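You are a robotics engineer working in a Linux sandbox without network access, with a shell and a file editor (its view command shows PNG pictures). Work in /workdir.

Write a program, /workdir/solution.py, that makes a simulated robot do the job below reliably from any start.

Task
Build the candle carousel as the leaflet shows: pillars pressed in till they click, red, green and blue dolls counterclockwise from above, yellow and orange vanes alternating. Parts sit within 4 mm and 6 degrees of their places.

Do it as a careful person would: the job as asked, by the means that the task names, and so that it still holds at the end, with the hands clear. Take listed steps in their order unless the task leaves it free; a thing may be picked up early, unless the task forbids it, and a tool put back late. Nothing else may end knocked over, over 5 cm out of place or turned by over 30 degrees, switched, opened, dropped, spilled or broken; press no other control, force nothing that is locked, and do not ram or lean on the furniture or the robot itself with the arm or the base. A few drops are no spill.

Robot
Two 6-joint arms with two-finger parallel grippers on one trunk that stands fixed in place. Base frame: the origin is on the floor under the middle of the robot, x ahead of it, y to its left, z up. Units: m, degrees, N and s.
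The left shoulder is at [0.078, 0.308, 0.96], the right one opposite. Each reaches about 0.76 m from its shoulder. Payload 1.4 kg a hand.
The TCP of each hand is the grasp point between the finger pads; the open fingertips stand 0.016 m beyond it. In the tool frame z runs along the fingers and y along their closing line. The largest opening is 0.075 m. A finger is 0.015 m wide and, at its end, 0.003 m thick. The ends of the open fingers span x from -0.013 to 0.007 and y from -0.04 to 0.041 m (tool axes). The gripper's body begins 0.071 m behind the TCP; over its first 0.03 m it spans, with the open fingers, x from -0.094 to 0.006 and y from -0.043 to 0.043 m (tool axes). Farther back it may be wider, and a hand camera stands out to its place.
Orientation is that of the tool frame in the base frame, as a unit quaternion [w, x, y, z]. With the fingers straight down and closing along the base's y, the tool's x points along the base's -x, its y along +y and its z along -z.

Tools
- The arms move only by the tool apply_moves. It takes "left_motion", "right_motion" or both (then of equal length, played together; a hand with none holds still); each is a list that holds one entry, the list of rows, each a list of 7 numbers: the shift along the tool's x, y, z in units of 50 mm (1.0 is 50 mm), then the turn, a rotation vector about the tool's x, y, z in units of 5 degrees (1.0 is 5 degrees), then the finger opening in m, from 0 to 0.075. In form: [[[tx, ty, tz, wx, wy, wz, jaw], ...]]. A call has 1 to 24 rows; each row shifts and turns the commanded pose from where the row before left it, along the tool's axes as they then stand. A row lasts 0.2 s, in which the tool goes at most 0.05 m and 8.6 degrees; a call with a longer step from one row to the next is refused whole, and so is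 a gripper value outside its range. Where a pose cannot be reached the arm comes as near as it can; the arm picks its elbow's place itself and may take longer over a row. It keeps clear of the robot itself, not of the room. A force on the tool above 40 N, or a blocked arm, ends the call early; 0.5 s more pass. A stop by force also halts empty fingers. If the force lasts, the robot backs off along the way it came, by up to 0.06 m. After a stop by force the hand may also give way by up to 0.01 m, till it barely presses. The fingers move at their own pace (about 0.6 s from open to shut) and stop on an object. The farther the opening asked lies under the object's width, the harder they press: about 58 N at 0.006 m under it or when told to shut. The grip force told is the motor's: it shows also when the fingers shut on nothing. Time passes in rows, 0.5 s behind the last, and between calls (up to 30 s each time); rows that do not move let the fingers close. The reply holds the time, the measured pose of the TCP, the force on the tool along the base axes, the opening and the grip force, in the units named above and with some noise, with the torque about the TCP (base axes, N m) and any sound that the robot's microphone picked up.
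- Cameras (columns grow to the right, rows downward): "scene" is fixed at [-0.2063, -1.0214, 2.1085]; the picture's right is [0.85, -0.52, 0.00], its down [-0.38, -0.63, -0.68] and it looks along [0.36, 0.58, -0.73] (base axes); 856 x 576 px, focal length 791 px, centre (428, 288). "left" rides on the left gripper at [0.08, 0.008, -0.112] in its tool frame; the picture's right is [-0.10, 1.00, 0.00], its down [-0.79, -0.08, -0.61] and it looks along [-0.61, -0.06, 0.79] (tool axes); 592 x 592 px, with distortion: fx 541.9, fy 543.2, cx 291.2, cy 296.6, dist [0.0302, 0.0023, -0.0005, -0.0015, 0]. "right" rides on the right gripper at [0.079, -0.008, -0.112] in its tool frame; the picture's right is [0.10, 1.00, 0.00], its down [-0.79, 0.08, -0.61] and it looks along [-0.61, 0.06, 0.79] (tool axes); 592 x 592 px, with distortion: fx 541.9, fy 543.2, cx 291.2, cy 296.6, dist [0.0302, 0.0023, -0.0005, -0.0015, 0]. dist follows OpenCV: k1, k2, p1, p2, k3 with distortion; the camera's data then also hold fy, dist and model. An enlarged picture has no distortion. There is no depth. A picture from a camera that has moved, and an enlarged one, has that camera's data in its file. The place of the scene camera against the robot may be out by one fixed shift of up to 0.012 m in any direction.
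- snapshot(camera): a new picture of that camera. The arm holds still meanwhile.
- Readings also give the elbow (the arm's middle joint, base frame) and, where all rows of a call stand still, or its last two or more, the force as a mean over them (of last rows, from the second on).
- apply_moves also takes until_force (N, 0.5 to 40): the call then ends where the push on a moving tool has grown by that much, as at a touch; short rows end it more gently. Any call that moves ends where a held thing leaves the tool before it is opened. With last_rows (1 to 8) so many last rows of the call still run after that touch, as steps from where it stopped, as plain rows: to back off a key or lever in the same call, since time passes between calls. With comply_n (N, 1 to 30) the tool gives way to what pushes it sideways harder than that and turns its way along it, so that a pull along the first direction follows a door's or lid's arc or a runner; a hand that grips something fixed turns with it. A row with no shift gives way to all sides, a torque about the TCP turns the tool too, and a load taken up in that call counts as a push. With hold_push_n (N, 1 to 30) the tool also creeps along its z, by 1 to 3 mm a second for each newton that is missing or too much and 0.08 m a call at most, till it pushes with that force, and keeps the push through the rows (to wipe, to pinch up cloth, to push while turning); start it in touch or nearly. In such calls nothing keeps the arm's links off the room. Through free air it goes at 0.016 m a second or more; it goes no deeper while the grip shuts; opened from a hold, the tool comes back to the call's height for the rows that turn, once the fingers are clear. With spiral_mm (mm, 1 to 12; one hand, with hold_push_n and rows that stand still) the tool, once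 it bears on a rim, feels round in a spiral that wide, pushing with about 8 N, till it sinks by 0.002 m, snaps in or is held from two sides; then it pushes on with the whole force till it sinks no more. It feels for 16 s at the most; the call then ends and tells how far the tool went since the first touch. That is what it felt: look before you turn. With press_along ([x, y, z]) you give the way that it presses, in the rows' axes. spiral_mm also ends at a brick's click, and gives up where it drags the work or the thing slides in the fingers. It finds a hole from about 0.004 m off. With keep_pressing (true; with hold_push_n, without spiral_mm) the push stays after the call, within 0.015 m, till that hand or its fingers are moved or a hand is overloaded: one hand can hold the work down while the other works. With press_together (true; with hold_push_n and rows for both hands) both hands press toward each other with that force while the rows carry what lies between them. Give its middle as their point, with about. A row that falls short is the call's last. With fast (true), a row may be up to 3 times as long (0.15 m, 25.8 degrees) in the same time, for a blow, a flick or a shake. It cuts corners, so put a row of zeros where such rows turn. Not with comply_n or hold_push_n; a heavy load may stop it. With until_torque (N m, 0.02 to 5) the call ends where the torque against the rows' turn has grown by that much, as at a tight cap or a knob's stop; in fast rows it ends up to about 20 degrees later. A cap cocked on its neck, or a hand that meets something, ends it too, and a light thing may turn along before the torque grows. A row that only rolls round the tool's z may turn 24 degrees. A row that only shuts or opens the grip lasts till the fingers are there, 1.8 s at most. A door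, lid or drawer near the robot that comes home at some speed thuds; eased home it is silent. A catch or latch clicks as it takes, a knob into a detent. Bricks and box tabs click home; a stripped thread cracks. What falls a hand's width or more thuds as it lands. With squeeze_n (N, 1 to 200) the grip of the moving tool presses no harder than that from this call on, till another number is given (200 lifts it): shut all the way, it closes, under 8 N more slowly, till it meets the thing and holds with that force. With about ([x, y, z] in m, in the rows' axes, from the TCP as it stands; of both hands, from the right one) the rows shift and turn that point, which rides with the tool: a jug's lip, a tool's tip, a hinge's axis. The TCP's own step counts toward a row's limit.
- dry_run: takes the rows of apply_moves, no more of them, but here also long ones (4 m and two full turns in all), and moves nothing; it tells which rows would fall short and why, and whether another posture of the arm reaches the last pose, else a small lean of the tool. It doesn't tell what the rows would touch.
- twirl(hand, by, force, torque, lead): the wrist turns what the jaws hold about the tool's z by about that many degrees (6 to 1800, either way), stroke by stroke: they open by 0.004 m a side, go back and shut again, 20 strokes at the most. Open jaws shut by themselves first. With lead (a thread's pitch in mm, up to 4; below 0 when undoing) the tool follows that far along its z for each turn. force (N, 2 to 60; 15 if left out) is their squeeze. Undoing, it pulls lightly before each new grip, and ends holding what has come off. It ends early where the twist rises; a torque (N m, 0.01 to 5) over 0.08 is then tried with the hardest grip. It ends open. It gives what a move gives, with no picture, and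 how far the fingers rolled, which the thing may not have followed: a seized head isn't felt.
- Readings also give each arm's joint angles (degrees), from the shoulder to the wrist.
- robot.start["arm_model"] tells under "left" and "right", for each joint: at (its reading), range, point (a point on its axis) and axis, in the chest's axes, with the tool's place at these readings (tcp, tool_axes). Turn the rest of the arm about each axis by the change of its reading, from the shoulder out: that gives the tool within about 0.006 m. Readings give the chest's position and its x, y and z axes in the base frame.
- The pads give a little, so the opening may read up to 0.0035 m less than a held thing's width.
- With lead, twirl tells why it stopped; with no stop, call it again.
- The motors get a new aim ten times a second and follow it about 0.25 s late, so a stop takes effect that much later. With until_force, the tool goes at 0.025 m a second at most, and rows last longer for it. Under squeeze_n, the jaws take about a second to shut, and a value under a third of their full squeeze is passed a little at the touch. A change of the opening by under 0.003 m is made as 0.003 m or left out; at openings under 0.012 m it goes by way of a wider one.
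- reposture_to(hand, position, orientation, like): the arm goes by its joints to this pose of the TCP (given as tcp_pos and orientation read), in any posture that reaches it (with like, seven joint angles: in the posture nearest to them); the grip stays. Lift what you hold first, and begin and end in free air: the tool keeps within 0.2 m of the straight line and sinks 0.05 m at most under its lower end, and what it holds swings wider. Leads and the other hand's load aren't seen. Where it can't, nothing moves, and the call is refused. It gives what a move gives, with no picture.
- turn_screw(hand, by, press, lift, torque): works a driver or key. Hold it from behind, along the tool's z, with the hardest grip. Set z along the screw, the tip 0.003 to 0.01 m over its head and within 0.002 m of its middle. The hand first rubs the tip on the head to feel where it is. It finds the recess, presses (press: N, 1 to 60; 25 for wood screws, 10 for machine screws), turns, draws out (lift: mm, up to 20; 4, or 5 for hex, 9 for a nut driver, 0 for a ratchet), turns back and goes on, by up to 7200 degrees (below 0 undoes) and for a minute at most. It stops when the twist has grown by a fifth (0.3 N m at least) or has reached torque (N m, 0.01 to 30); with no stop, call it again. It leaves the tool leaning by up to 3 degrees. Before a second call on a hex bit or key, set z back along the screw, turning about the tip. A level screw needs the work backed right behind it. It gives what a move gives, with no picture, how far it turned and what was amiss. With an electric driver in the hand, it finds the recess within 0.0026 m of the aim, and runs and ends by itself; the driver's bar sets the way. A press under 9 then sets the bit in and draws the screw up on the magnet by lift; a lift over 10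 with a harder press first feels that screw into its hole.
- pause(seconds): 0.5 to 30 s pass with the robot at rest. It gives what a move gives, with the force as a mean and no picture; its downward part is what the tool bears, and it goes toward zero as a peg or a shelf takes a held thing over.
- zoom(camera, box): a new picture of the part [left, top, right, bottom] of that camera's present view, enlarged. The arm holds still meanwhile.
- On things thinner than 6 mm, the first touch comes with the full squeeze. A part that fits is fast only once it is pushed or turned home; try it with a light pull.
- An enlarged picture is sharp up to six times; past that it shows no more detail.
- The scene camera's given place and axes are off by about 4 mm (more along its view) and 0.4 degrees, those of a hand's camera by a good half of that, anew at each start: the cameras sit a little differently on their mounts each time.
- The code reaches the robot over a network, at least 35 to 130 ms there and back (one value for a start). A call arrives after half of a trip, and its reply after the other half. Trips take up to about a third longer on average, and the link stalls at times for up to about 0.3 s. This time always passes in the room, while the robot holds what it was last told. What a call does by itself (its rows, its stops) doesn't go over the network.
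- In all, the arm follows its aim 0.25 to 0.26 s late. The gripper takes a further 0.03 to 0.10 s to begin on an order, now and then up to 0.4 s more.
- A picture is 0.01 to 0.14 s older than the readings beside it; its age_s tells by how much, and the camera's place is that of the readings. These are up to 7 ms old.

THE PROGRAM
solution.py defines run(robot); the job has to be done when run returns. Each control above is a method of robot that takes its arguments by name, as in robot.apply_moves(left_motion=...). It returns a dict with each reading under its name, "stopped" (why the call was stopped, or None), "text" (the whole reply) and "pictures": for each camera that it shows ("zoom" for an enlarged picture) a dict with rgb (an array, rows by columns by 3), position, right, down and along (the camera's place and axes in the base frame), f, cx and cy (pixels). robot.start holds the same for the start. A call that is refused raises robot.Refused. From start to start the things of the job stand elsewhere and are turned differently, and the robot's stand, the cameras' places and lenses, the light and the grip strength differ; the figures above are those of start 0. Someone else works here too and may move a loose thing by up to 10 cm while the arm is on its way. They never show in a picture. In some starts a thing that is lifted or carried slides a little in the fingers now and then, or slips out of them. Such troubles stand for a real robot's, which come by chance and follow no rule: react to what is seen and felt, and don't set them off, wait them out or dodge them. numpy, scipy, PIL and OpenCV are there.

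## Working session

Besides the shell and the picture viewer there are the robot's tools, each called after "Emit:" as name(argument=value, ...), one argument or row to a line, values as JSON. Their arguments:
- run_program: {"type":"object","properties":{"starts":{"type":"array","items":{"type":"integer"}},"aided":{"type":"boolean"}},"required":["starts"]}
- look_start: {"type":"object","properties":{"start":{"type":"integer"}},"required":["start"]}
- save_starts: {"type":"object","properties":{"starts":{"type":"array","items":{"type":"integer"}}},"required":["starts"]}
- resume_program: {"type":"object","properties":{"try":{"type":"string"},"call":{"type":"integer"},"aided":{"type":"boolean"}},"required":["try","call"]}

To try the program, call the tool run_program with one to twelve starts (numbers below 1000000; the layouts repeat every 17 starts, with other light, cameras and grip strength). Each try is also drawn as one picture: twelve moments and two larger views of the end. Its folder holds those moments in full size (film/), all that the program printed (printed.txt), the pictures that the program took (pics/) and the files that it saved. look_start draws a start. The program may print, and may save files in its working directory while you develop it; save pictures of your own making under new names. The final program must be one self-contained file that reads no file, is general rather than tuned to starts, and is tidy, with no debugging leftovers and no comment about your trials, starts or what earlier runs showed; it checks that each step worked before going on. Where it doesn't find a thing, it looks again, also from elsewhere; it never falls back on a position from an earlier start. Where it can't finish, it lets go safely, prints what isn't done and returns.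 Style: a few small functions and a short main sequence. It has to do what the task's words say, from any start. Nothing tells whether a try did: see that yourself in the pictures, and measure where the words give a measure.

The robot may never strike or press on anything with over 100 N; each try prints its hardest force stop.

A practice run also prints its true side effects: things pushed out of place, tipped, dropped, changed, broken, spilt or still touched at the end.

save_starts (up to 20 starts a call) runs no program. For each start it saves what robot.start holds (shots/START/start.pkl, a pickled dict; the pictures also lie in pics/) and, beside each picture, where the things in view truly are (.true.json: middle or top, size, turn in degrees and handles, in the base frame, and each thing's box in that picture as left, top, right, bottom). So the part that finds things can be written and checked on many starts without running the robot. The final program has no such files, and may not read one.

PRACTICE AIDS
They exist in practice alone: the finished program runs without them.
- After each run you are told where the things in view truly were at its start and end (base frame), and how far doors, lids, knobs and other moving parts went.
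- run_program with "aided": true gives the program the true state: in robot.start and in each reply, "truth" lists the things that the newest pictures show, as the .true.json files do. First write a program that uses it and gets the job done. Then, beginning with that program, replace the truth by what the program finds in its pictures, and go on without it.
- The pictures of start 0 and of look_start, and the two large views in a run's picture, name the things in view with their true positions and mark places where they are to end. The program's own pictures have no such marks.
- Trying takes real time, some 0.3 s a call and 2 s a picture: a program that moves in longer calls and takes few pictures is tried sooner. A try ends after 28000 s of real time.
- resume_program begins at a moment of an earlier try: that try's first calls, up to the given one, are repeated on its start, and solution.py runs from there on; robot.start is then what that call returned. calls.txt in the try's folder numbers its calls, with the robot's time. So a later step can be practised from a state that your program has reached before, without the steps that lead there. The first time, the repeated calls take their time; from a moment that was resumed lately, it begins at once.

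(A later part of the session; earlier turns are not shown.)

```bash
cd /workdir; wc -l src/*.py; cat src/a_geom.py src/b_shapes.py
```

```text
  141 src/a_geom.py
   61 src/b_shapes.py
  323 src/c_world.py
  367 src/d_arm.py
  121 src/e_kit.py
  121 src/f_plan.py
  348 src/g_hand.py
  170 src/h_main.py
 1652 total
"""Builds the candle carousel in the leaflet's order.

The parts are known by their shapes. Their outlines are fitted to the camera pictures, and one
Kalman filter keeps the parts' poses together with the errors of the arms and cameras. Each part
is picked up, lined up over its seat by sight, eased in, and checked after letting go.
Shapes are written in millimetres; all else is in metres and radians unless a name says otherwise.
"""
from itertools import accumulate

import cv2
import numpy as np
from scipy.linalg import block_diag
from scipy.spatial import ConvexHull, cKDTree
from scipy.spatial.transform import Rotation

MM, DEG = 1e-3, np.pi / 180
TABLE = 0.74
WORK_AREA = (0.28, 0.8), (-0.65, 0.65)
WORK_SPOT = np.array([0.475, 0.02, TABLE])  # where both hands reach into the carousel
UP = np.array([0.0, 0.0, 1.0])


# ---------------------------------------------------------------- poses

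def rotvec(matrix):
    return Rotation.from_matrix(matrix.reshape(-1, 3, 3)).as_rotvec().reshape(matrix.shape[:-1])


def pose(shift=(0, 0, 0), turn=(0, 0, 0)):
    """The 4 x 4 pose with this translation and rotation vector."""
    out = np.eye(4)
    out[:3, :3], out[:3, 3] = cv2.Rodrigues(np.array(turn, float))[0], shift
    return out


def spot(x, y, z, yaw=0.0):
    """An upright pose, from millimetres and degrees."""
    return pose(np.array([x, y, z]) * MM, UP * yaw * DEG)


def inv(frame):
    return np.linalg.inv(frame)


def carry(frame, points):
    return points @ frame[:3, :3].T + frame[:3, 3]


def yaw_of(frame):
    return np.arctan2(frame[1, 0], frame[0, 0])


def lean_of(frame):
    return np.arccos(np.clip(frame[..., 2, 2], -1, 1))


def wrap(angle, period=2 * np.pi):
    return (angle + period / 2) % period - period / 2


def unit(vectors):
    return vectors / (np.linalg.norm(vectors, axis=-1, keepdims=True) + 1e-12)


# ---------------------------------------------------------------- shapes

def ring(radius, z, x=0.0, y=0.0):
    angle = np.linspace(0, 2 * np.pi, 4 * int(2 + 2.5 * radius ** 0.5), endpoint=False)
    return np.c_[x + radius * np.cos(angle), y + radius * np.sin(angle), np.full(len(angle), z)]


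def lathe(*profile):
    """Corners of a convex turned solid, from (radius, height) pairs."""
    widest = max(radius for radius, _ in profile)
    return np.vstack([ring(widest, z) * [radius / widest, radius / widest, 1] for radius, z in profile])


def box(xs, ys, zs):
    return np.array([[x, y, z] for x in xs for y in ys for z in zs], float)


def turned(points, degrees):
    return carry(spot(0, 0, 0, degrees), np.array(points, float))


def depth_outside(planes, points):
    """How far points lie outside a convex solid (below 0: inside); a little short near its corners."""
    return (points @ planes[:, :3].T + planes[:, 3]).max(-1)


class Shape:
    """Convex solids and level loops drawn on them, each with a colour; kept as short edge pieces.

    A loop is a "hole" (the colour lies round it), a "disc" (the colour fills it) or a "floor" (a
    sunken disc, of which only the far side shows).
    """

    def __init__(self, solids, loops=()):
        hulls = [ConvexHull(np.array(corners, float) * MM) for corners, _ in solids]
        self.hulls = [(hull.points, np.unique(hull.equations.round(7), axis=0)) for hull in hulls]
        pieces = []
        for hull, (_, colour) in zip(hulls, solids):
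            face, k = np.nonzero(hull.neighbors > np.arange(len(hull.neighbors))[:, None])
            normals = hull.equations[face, :3], hull.equations[hull.neighbors[face, k], :3]
            ends = hull.points[hull.simplices[face, (k + 1) % 3]], hull.points[hull.simplices[face, (k + 2) % 3]]
            bent = (normals[0] * normals[1]).sum(1) < 0.99999
            piece = self.cut(*(part[bent] for part in ends + normals), colour, False)
            for (corners, planes), (_, other) in zip(self.hulls, solids):
                if corners is not hull.points:
                    outside = depth_outside(planes, piece[0]) > (0.1 if other == colour else -0.1) * MM
                    piece = [column[outside] for column in piece]
            pieces.append(piece)
        for loop, colour, kind in loops:
            loop = np.array(loop, float) * MM
            inward = unit(loop.mean(0) - (loop + np.roll(loop, 1, 0)) / 2)
            facing = inward if kind == "floor" else 0 * inward + UP
            pieces.append(self.cut(loop, np.roll(loop, 1, 0), facing, inward if kind == "hole" else -inward, colour, True))
        (self.points, self.steps, self.first, self.second,
         self.colour, self.drawn) = (np.concatenate(column) for column in zip(*pieces))
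        self.sharp = ((self.first * self.second).sum(1) < 0.6) & ~self.drawn
        skin = np.vstack([self.points] + [self.scatter(hull) for hull in hulls])
        self.skin = skin[np.unique((skin / (3 * MM)).round(), axis=0, return_index=True)[1]]

    @staticmethod
    def cut(start, end, first, second, colour, drawn):
        counts = np.ceil(np.linalg.norm(end - start, axis=1) / (1.5 * MM)).astype(int)
        edge = np.repeat(np.arange(len(counts)), counts)
        steps = ((end - start) / counts[:, None])[edge]
        along = np.concatenate([np.arange(count) + 0.5 for count in counts])[:, None]
        return (start[edge] + along * steps, steps, first[edge], second[edge],
                np.full(len(edge), layer(colour)), np.full(len(edge), drawn))

    @staticmethod
    def scatter(hull):
        """Points strewn over the faces of a solid."""
        random, faces = np.random.default_rng(0), hull.points[hull.simplices]
        areas = np.linalg.norm(np.cross(faces[:, 1] - faces[:, 0], faces[:, 2] - faces[:, 0]), axis=1)
        faces = faces[random.choice(len(faces), int(hull.area / (6 * MM) ** 2), p=areas / areas.sum())]
        return (faces * random.dirichlet([1, 1, 1], len(faces))[..., None]).sum(1)


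# Hue, hue tolerance (degrees) and least saturation. "any" fits all colours; "dull" too, but its edges count little.
COLOURS = {"red": (355, 13, 0.35), "green": (140, 30, 0.3), "blue": (222, 16, 0.42), "yellow": (52, 12, 0.3),
           "orange": (22, 12, 0.35), "vane": (38, 28, 0.38), "wood": (35, 22, 0.12),
           "white": None, "any": None, "dull": None}
layer = list(COLOURS).index

PILLAR_SPAN, LIGHT_SPAN, DOLL_SPAN, SLOT_SPAN = 74.0, 90.0, 34.0, 26.0
BASE_TOP, DISC_TOP, PILLAR_TOP, SHAFT_TOP, HUB_TOP, HOLDER_TOP, RACK_TOP = 20, 13.5, 116.3, 144, 16.4, 20.2, 23.1


def doll_shape(colour):
    return Shape([(lathe((12.2, 0), (13, 0.8), (13, 11.5), (10.55, 33.5), (5.1, 39.5)), colour),
                  (lathe((5.1, 39.5), (9.15, 43.6), (10.6, 52.5)), "wood"),
                  (lathe((10.5, 52.5), (10.4, 53.3), (6.2, 60), (0.8, 66)), colour)])


def vane_shape(colour):
    pitch = 30 * DEG
    blade = [(x, w * np.cos(pitch) + t * np.sin(pitch), 11.8 + w * np.sin(pitch) - t * np.cos(pitch))
             for x, half in ((7.7, 4.8), (34.9, 16.2), (77.4, 21), (87.4, 12)) for w in (-half, half) for t in (-1.1, 1.1)]
    return Shape([(box((-8.4, 8.4), (-6.45, 6.45), (0, 17.5)), colour), (blade, colour),
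                  (box((-5.9, 5.9), (-3.9, 3.9), (-15, 0)), "dull")])


def finger_shape(side):
    cuts = [box((6.1, -4.6), (0, 2.9), [16]), box((6, -16.7), (0.2, 5.1), [4]), box((6, -30), (1.1, 7.8), [-10.5]),
            box((5.7, -66.2), (3.7, 24.6), [-50]), box((5.7, -92), (3.7, 25), (-60, -70))]
    return Shape([(np.vstack(pair) * [1, side, 1], "any") for pair in zip(cuts, cuts[1:])])


BASE = Shape([(lathe((117.9, 1.2), (117.9, BASE_TOP)), "wood")],
             [(ring(r, BASE_TOP, x), "wood", "hole") for r, x in ((4.05, 0), (5, -PILLAR_SPAN), (5, PILLAR_SPAN))]
             + [(turned(ring(19.7, z, LIGHT_SPAN), a), "wood", kind) for a in range(45, 360, 90)
                for z, kind in ((BASE_TOP, "hole"), (BASE_TOP - 5, "floor"))])
TURNTABLE = Shape([(lathe((55.05, 2.5), (55.05, DISC_TOP)), "white"), (lathe((4.7, DISC_TOP), (4.7, SHAFT_TOP)), "wood"),
                   (lathe((3.2, SHAFT_TOP), (3.2, 158.4), (2.2, 159.4)), "wood"),
                   (lathe((2.3, -14), (3.6, -12.5), (3.6, 2.5)), "wood")],
                  [(turned(ring(13.4, DISC_TOP, DOLL_SPAN), a), "white", "hole") for a in (0, 120, 240)])
PILLAR = Shape([(lathe((3, -13), (4.5, -11.5), (4.5, 0)), "wood"), (lathe((3.75, PILLAR_TOP), (3.75, 130), (2, 132)), "wood")]
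               + [(lathe(*profile), "red") for profile in (
                   [(9.2, 0), (9.2, 16.3), (6.75, 19.9)], [(6.75, 19.9), (9.3, 24.9), (7.8, 27.3)],
                   [(7.8, 27.3), (9.15, 60.5), (7.5, 97.3)], [(7.5, 97.3), (9.2, 99.3), (6.85, 104.1)],
                   [(6.85, 104.1), (9.2, 108.6), (9.2, PILLAR_TOP)])])
LIGHT = Shape([(lathe((19, 0), (19, 15.8)), "dull")], [(ring(18.75, 15.8), "white", "disc"), (ring(17, 14.1), "white", "floor")])
BRIDGE = Shape([(np.vstack([ring(13.05, z, x) for x in (-76.9, 76.9) for z in (0, 14.9)]), "green")],
               [(ring(r, 14.9, x), "green", "hole") for r, x in ((5.5, 0), (4.35, -PILLAR_SPAN), (4.35, PILLAR_SPAN))])
HUB = Shape([(lathe((38.83, 0), (38.83, HUB_TOP)), "wood"), (lathe((8.85, HUB_TOP), (8.85, 35.8), (6.05, 40.5), (2, 43)), "red")],
            [(turned([(SLOT_SPAN + x, y, HUB_TOP) for x, y in ((-6.3, -4.3), (6.3, -4.3), (6.3, 4.3), (-6.3, 4.3))], a),
              "wood", "hole") for a in range(0, 360, 60)])
HOLDER = Shape([(box((-50, 180), (-30, 30), (0, HOLDER_TOP)), "any")])
RACK = Shape([(box((-23.3, 23.3), (-150, 150), (0, RACK_TOP)), "any")])
PALM = Shape([(np.vstack([box((-93, 4), (-43, 43), (-82, -66)), ring(33, -135, -44.5)[::2]]), "any")])
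WRIST = Shape([(box((-128, -8), (-34, 34), (-205, -132)), "any")])


def camera_shape(mount):
    """The hand camera's case and its stalk."""
    case = carry(mount, box((-11, 11), (-11, 11), (-22, -1)) * MM) / MM
    return Shape([(case, "any"), (np.vstack([box((-5, 5), (-5, 5), (-5, 5)) + end for end in (case.mean(0), (0, 0, -118))]), "any")])
```

```bash
cd /workdir; cat src/c_world.py
```

```text
# ---------------------------------------------------------------- what is known, and how well

class Node:
    """A frame that hangs on another one, with six error terms in the filter."""

    def __init__(self, world, parent=None, local=np.eye(4), spread=np.zeros(6)):
        self.world, self.terms = world, slice(6 * len(world.nodes), 6 * len(world.nodes) + 6)
        world.nodes.append(self)
        world.cov = np.pad(world.cov, (0, 6))
        self.hang(parent, local, spread)

    def hang(self, parent, local, spread):
        """Starts anew at this pose on the parent, forgetting what was known."""
        self.parent, self.local = parent, local
        self.world.cov[self.terms], self.world.cov[:, self.terms] = 0, 0
        self.loosen(spread)

    def loosen(self, spread):
        self.world.cov[self.terms, self.terms] += np.diag(np.square(spread))

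    def correct(self, step):
        self.local = self.local @ pose(step[:3], step[3:])

    @property
    def frame(self):
        return self.local if self.parent is None else self.parent.frame @ self.local

    @property
    def place(self):
        return self.frame[:3, 3]

    def twists(self, about):
        """How each error term of the filter shifts and turns this frame, seen at a point."""
        out = np.zeros((6, len(self.world.cov))) if self.parent is None else self.parent.twists(about)
        frame = self.frame
        axes = frame[:3, :3]
        out[:3, self.terms] = np.c_[axes, np.cross(axes.T, about - frame[:3, 3]).T]
        out[3:, self.terms] = np.c_[np.zeros((3, 3)), axes]
        return out

    def hangs_on(self, node):
        return self is node or (self.parent is not None and self.parent.hangs_on(node))


def spread(across, height=0.0, lean=0.0, yaw=0.0):
    """Six standard deviations, from millimetres and degrees."""
    return np.array([across * MM, across * MM, height * MM, lean * DEG, lean * DEG, yaw * DEG])


class Thing(Node):
    """A node with a shape. It counts in pictures and plans once it has been found. Its drift is how far it may lie
    from its rest in a seat or rack; with no rest, how far it may shift from one picture to the next."""

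    def __init__(self, world, name, shape, parent=None, local=np.eye(4), drift=np.zeros(6)):
        super().__init__(world)
        self.name, self.shape = name, shape
        self.settle(parent, local, drift)
        self.found = self.built_in = False
        self.tried = []  # tool poses from which it could not be taken
        self.spun = 0  # degrees either way by which it may have turned unseen
        world.things.append(self)

    def settle(self, parent, local, drift):
        """From now on it lies at this pose: on a thing, in a hand or, with no parent, on the table."""
        self.hang(parent, local, drift)
        self.drift, self.rest = drift, local if isinstance(parent, Thing) else None

    def shake(self, share):
        """Makes ready for a new picture. Of a thing at rest, only how it is turned is remembered."""
        drift = self.drift * share
        if self.rest is not None:
            play = slice(self.terms.start, self.terms.stop - 1)
            self.world.cov[play], self.world.cov[:, play], drift[:5] = 0, 0, self.drift[:5]
            self.local = self.rest @ pose(turn=UP * yaw_of(inv(self.rest) @ self.local))
        self.loosen(drift)

    def lose(self):
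        """From now on this thing, with all that it carries, has to be looked for on the table."""
        self.settle(None, pose([*self.place[:2], TABLE], UP * yaw_of(self.frame)), spread(1, yaw=0.5))
        self.built_in = False
        for member in self.family():
            member.found = False

    def family(self):
        return [thing for thing in self.world.things if thing.hangs_on(self)]

    def root(self):
        """The thing on the table or in a hand that carries this one."""
        return self.parent.root() if isinstance(self.parent, Thing) else self


class World:
    def __init__(self):
        self.nodes, self.things, self.cov = [], [], np.zeros((0, 0))

    def correct(self, step):
        for node in self.nodes:
            if step[node.terms].any():
                node.correct(step[node.terms])

    def save(self):
        return self.cov.copy(), [node.local for node in self.nodes]

    def restore(self, saved):
        self.cov = saved[0].copy()
        for node, local in zip(self.nodes, saved[1]):
            node.local = local


# ---------------------------------------------------------------- seeing

SHADE = np.array([-0.04, 0, -0.066])  # round this point of the hand, things are too dark to show their colour


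class View:
    """One picture, and the fitting of shapes to it."""

    def __init__(self, picture, camera):
        self.camera, self.world = camera, camera.world
        self.focal, self.centre = picture["f"], np.array([picture["cx"], picture["cy"]])
        rgb = np.ascontiguousarray(picture["rgb"], np.uint8)
        self.size = np.array(rgb.shape[1::-1])
        if "dist" in picture:
            lens, ideal = (np.array([[self.focal, 0, self.centre[0]], [0, fy, self.centre[1]], [0, 0, 1]])
                           for fy in (picture.get("fy", self.focal), self.focal))
            maps = cv2.initUndistortRectifyMap(lens, np.array(picture["dist"], float), None, ideal,
                                               rgb.shape[1::-1], cv2.CV_32FC1)
            rgb = cv2.remap(rgb, *maps, cv2.INTER_CUBIC, borderMode=cv2.BORDER_REPLICATE)
        self.rgb = cv2.GaussianBlur(np.minimum(rgb * camera.gains, 1), (0, 0), 0.8)
        self.lab = cv2.cvtColor(self.rgb, cv2.COLOR_RGB2Lab) * np.float32([0.7, 1, 1])
        hue, saturation, value = cv2.split(cv2.cvtColor(self.rgb, cv2.COLOR_RGB2HSV))
        likeness = [np.exp(-0.5 * (wrap(hue - mean, 360) / width) ** 4) * np.clip((saturation - least) / 0.15 + 0.5, 0, 1)
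                    for mean, width, least in filter(None, COLOURS.values())]
        likeness += [np.clip((0.22 - saturation) / 0.1, 0, 1) * np.clip(value / 0.2 - 2, 0, 1)] + [np.ones_like(hue)] * 2
        self.likeness, self.blurred = np.dstack([np.uint8(255 * share) for share in likeness]), {}

    def project(self, points, frame=None):
        seen = carry(inv(self.camera.frame) if frame is None else frame, points)
        return self.centre + self.focal * seen[..., :2] / np.maximum(seen[..., 2:], 0.01)

    def hidden(self, points, pixels, things, owner=None):
        """Which of these points lie behind one of the things."""
        out, eye = np.zeros(len(points), bool), self.camera.frame
        for thing in things if len(points) else []:
            frame = thing.frame
            to_eye, to_thing = inv(eye) @ frame, inv(frame)
            margin = -0.2 * MM if thing is owner else 0.6 * MM
            for corners, planes in thing.shape.hulls:
                outline = self.project(corners, to_eye)
                near = np.flatnonzero(~out & (pixels > outline.min(0) - 4).all(1) & (pixels < outline.max(0) + 4).all(1))
                if len(near):
                    start = planes[:, :3] @ carry(to_thing, eye[:3, 3]) + planes[:, 3] - margin
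                    slope = carry(to_thing, points[near]) @ planes[:, :3].T + planes[:, 3] - margin - start
                    cross = -start / np.where(slope == 0, 1e-12, slope)
                    enter, leave = np.where(slope < 0, cross, 0).max(1), np.where(slope >= 0, cross, 1).min(1)
                    out[near] = (enter < leave) & ((leave < 1) | (thing is not owner))
        return out

    def outline(self, thing):
        """Visible edge points of a thing: their places, outward normals in the picture, colours and weights."""
        shape, frame = thing.shape, thing.frame
        to_eye = inv(self.camera.frame) @ frame
        sight = inv(to_eye)[:3, 3] - shape.points
        first, second = (sight * shape.first).sum(1) > 0, (sight * shape.second).sum(1) > 0
        border = np.where(shape.drawn, first, first != second)
        keep = np.flatnonzero(border | (shape.sharp & first & second))
        pixels = self.project(shape.points[keep], to_eye)
        tangents = self.project(shape.points[keep] + shape.steps[keep], to_eye) - pixels
        inside = ((pixels > 5) & (pixels < self.size - 6)).all(1) & (carry(to_eye, shape.points[keep])[:, 2] > 0.03)
        spaced = np.diff(np.cumsum(np.linalg.norm(tangents, axis=1) * inside) // 3, prepend=0) > 0
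        keep, pixels, tangents = keep[spaced], pixels[spaced], tangents[spaced]
        outward = shape.second[keep] + shape.first[keep] * ~shape.drawn[keep, None]
        normals = unit(tangents[:, ::-1] * [1, -1])
        normals *= np.sign((normals * (self.project(shape.points[keep] + outward * MM, to_eye) - pixels)).sum(1))[:, None]
        points = carry(frame, shape.points[keep])
        shown = ~self.hidden(points, pixels, [other for other in self.world.things if other.found or other is thing], thing)
        keep = keep[shown]
        weights = np.where(border[keep], 1, 0.4) * np.where(shape.colour[keep] == layer("dull"), 0.3, 1)
        shades = [carry(other.frame, SHADE) for other in self.world.things if other.name == "palm"]
        shaded = np.linalg.norm(points[shown][:, None] - shades, axis=2).min(1) < 0.075
        return points[shown], normals[shown], np.where(shaded, layer("any"), shape.colour[keep]), weights

    def tint(self, thing):
        """How much more yellow than orange a thing looks."""
        points, normals, _, _ = self.outline(thing)
        x, y = (self.project(points) - 2 * normals + 0.5).astype(int).T
        return np.sum(self.likeness[y, x, layer("yellow")] / 255 - self.likeness[y, x, layer("orange")] / 255)

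    def shows(self, things):
        """The share of these things that lies in the picture and is not behind the hand."""
        points = np.vstack([carry(thing.frame, thing.shape.skin[::7]) for thing in things])
        pixels = self.project(points)
        hand = [thing for thing in self.world.things if thing.parent is self.camera.parent and thing not in things]
        return (((pixels > 0) & (pixels < self.size)).all(1) & ~self.hidden(points, pixels, hand)).mean()

    def leverage(self, points, normals, about):
        """How far a twist about a point moves these edge points along their normals, in pixels."""
        eye = self.camera.frame
        seen = carry(inv(eye), points)
        push = np.c_[normals, -(normals * seen[:, :2]).sum(1) / seen[:, 2]] * self.focal / seen[:, 2:] @ eye[:3, :3].T
        return np.c_[push, np.cross(points - about, push)]

    def contrast(self, pixels, normals, colours, reach):
        """From 0 to 1: how much each place looks like an edge with the right colour inside it."""
        if reach not in self.blurred:
            self.blurred[reach] = [cv2.GaussianBlur(image, (0, 0), reach / 2.5).reshape(self.size.prod(), -1)
                                   for image in (self.lab, self.likeness)]
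        lab, likeness = self.blurred[reach]
        inner, outer = (np.clip(pixels + side * reach * normals + 0.5, 0, self.size - 1).astype(int) @ [1, self.size[0]]
                        for side in (-1, 1))
        step = lab.take(inner, 0) - lab.take(outer, 0)
        step = np.einsum("...i,...i", step, step)
        return step / (step + 60) * (0.1 + 0.9 / 255 * likeness[inner, colours])

    def search(self, edges, about, cov):
        """The twist, within this covariance, that lays the edges best on the picture: coarse to fine."""
        random = np.random.default_rng(0)
        pick = random.permutation(len(edges[0]))[:110]
        points, normals, colours, weights = (column[pick] for column in edges)
        values, vectors = np.linalg.eigh(cov)
        root = vectors * np.sqrt(np.maximum(values, 0))
        _, sigma, turn = np.linalg.svd(self.leverage(points, normals, about) @ root / len(points) ** 0.5, False)
        root, sigma = root @ turn.T, sigma + 1e-9
        size = np.linalg.norm(self.project(points).std(0))
        reach = 1.5
        while np.maximum(1, 5 * sigma / reach).prod() > 1000 and reach < size / 5:
            reach *= 2
        tries = random.uniform(-2.8, 2.8, (int(np.clip(3 * np.maximum(1, 5 * sigma / reach).prod(), 200, 40000)), 6))
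        tries[0] = 0
        eye = inv(self.camera.frame)
        while True:
            tries *= sigma > reach / 6
            scores = -0.003 * (tries ** 2).sum(1)
            for k in range(0, len(tries), 2000):
                twists = tries[k:k + 2000] @ root.T
                moved = (points - about) @ Rotation.from_rotvec(-twists[:, 3:]).as_matrix() + (about + twists[:, None, :3])
                scores[k:k + 2000] += self.contrast(self.project(moved, eye), normals, colours, reach) @ weights / weights.sum()
            best = tries[np.argsort(-scores)[:40]]
            if reach <= 1.5 and (len(tries) == 800 or sigma[0] < 2):
                return root @ best[0]
            tries = np.vstack([best, np.repeat(best, 19, 0) + random.normal(size=(760, 6)) * np.minimum(0.4 * reach / sigma, 0.8)])
            reach = max(1.5, reach / 2)

    def snap(self, pixels, normals, colours, reach):
        """The offset along each normal to the nearest good edge in the picture, and that edge's strength."""
        offsets = np.arange(-reach - 1.5, reach + 1.6, 0.5)
        lines = pixels[:, None] + offsets[:, None] * normals[:, None]
        profile = sum(cv2.remap(self.lab, np.float32(lines + k * normals[:, None, ::-1] * [1, -1]), None, cv2.INTER_LINEAR,
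                                borderMode=cv2.BORDER_REPLICATE) for k in (-1.5, 0, 1.5)) / 3
        slope = np.linalg.norm(profile[:, 4:] - profile[:, :-4], axis=2)
        left, middle, right = slope[:, :-2], slope[:, 1:-1], slope[:, 2:]
        peaks = np.where((middle >= left) & (middle > right), middle, 0)
        inner = np.clip(lines[:, 3:-3] - 2 * normals[:, None] + 0.5, 0, self.size - 1).astype(int)
        peaks *= 0.3 + 0.7 / 255 * self.likeness[inner[..., 1], inner[..., 0], colours[:, None]]
        at = np.arange(len(pixels)), (np.sqrt(peaks) * np.exp(-(offsets[3:-3] / reach) ** 2)).argmax(1)
        fine = 0.25 * (right - left)[at] / np.maximum((2 * middle - left - right)[at], 1e-6)
        return offsets[3:-3][at[1]] + np.clip(fine, -0.5, 0.5), peaks[at]

    def relative(self, thing, about):
        return thing.twists(about) - self.camera.twists(about)

    def fit(self, thing, least=0.5, group=None, within=0.03):
        """Corrects the filter by the thing's outline. Gives the share of it that was seen (None if out of view).

        The shapes are not exact: so an outline may swell or shrink a little, and it tells the distance but roughly.
        """
        world, group = self.world, group or [thing]
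        edges = [np.concatenate(column) for column in zip(*map(self.outline, group))]
        if edges[3].sum() < 14:
            return None
        before, about = world.save(), edges[0].mean(0)
        relative, sight = self.relative(thing, about), np.r_[about - self.camera.place, 0, 0, 0]
        cov = relative @ world.cov @ relative.T + np.diag(spread(0.15, 0.15, 0.15, 0.15) ** 2) + np.outer(sight, sight) * 0.004 ** 2
        gain = world.cov @ relative.T @ np.linalg.inv(cov)
        coarse = self.search(edges, about, np.linalg.inv(np.linalg.inv(cov) + np.diag([within ** -2] * 3 + [0] * 3)))
        for member in (member for member in group if member.parent not in group):
            member.correct(np.linalg.solve(member.twists(about)[:, member.terms], coarse))
        points, normals, colours, weights = (np.concatenate(column) for column in zip(*map(self.outline, group)))
        world.restore(before)
        if weights.sum() < 10:
            return 0.0
        pixels, lever = self.project(points), np.c_[self.leverage(points, normals, about + coarse[:3]), np.ones(len(points))]
        swell = np.hypot(0.4, 0.15 * MM * self.focal / np.linalg.norm(sight))
        prior, twist = np.linalg.inv(block_diag(cov, swell ** 2)), np.zeros(7)
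        for reach in (4, 3, 3, 2, 2, 2):
            offsets, strength = self.snap(pixels + normals * (lever @ twist)[:, None], normals, colours, reach)
            trust = weights * strength ** 2 / (strength ** 2 + 9) / (1 + (2.5 * offsets / reach) ** 2) ** 2
            trust /= 1 + trust.sum() / 40  # neighbouring points err alike
            known = lever.T * trust @ lever + prior
            twist = np.linalg.solve(known, lever.T * trust @ (offsets + lever @ twist) - prior[:, :6] @ coarse)
        match = self.contrast(pixels + normals * (lever @ twist)[:, None], normals, colours, 1.5)
        share = np.sqrt(match * np.exp(-(offsets / 1.3) ** 2)) * (strength > 0) @ weights / weights.sum()
        if share >= least:
            world.correct(gain @ (coarse + twist[:6]))
            world.cov -= gain @ (cov - np.linalg.inv(known)[:6, :6]) @ gain.T
        return share

    def spin(self, thing, most):
        """Turns a round thing, by so many degrees at most, so that its holes lie where the picture shows them."""
        shape, angles = thing.shape, np.radians(np.arange(-most, most))
        frames = np.array([inv(self.camera.frame) @ thing.frame @ pose(turn=UP * angle) for angle in angles])
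        pixels, ahead = (self.project(points @ frames[:, :3, :3].transpose(0, 2, 1) + frames[:, None, :3, 3], np.eye(4))
                         for points in (shape.points[shape.drawn], (shape.points + shape.second * MM)[shape.drawn]))
        sight = np.linalg.inv(frames)[:, None, :3, 3] - shape.points[shape.drawn]
        shown = ((pixels > 0) & (pixels < self.size)).all(2) & ((sight * shape.first[shape.drawn]).sum(2) > 0)
        scores = (self.contrast(pixels, unit(ahead - pixels), shape.colour[shape.drawn], 3) - 0.15) * shown
        thing.correct(np.r_[np.zeros(5), angles[scores.sum(1).argmax()]])

    def blobs(self, colour, height, radius, least):
        """Places over the table where this colour fills a circle so much more than the ring round it, best first."""
        cell = max(radius / 7, 2.5)
        xs, ys = (np.arange(*span, cell * MM) for span in WORK_AREA)
        places = np.dstack([*np.meshgrid(xs, ys), np.full((len(ys), len(xs)), TABLE + height * MM)])
        plan = cv2.remap(np.float32(self.likeness[..., layer(colour)]) / 255,
                         np.float32(self.project(places)), None, cv2.INTER_LINEAR)
        distance = np.hypot(*np.mgrid[-12:13, -12:13]) * cell / radius
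        circle, around = distance < 1, (distance > 1.2) & (distance < 1.6)
        score = cv2.filter2D(plan, -1, circle / circle.sum() - around / around.sum(), borderType=cv2.BORDER_CONSTANT)
        score = cv2.GaussianBlur(score, (0, 0), 1)
        peaks = (score == cv2.dilate(score, np.ones((15, 15)))) & (score > least)
        return places[peaks][np.argsort(-score[peaks])]
```

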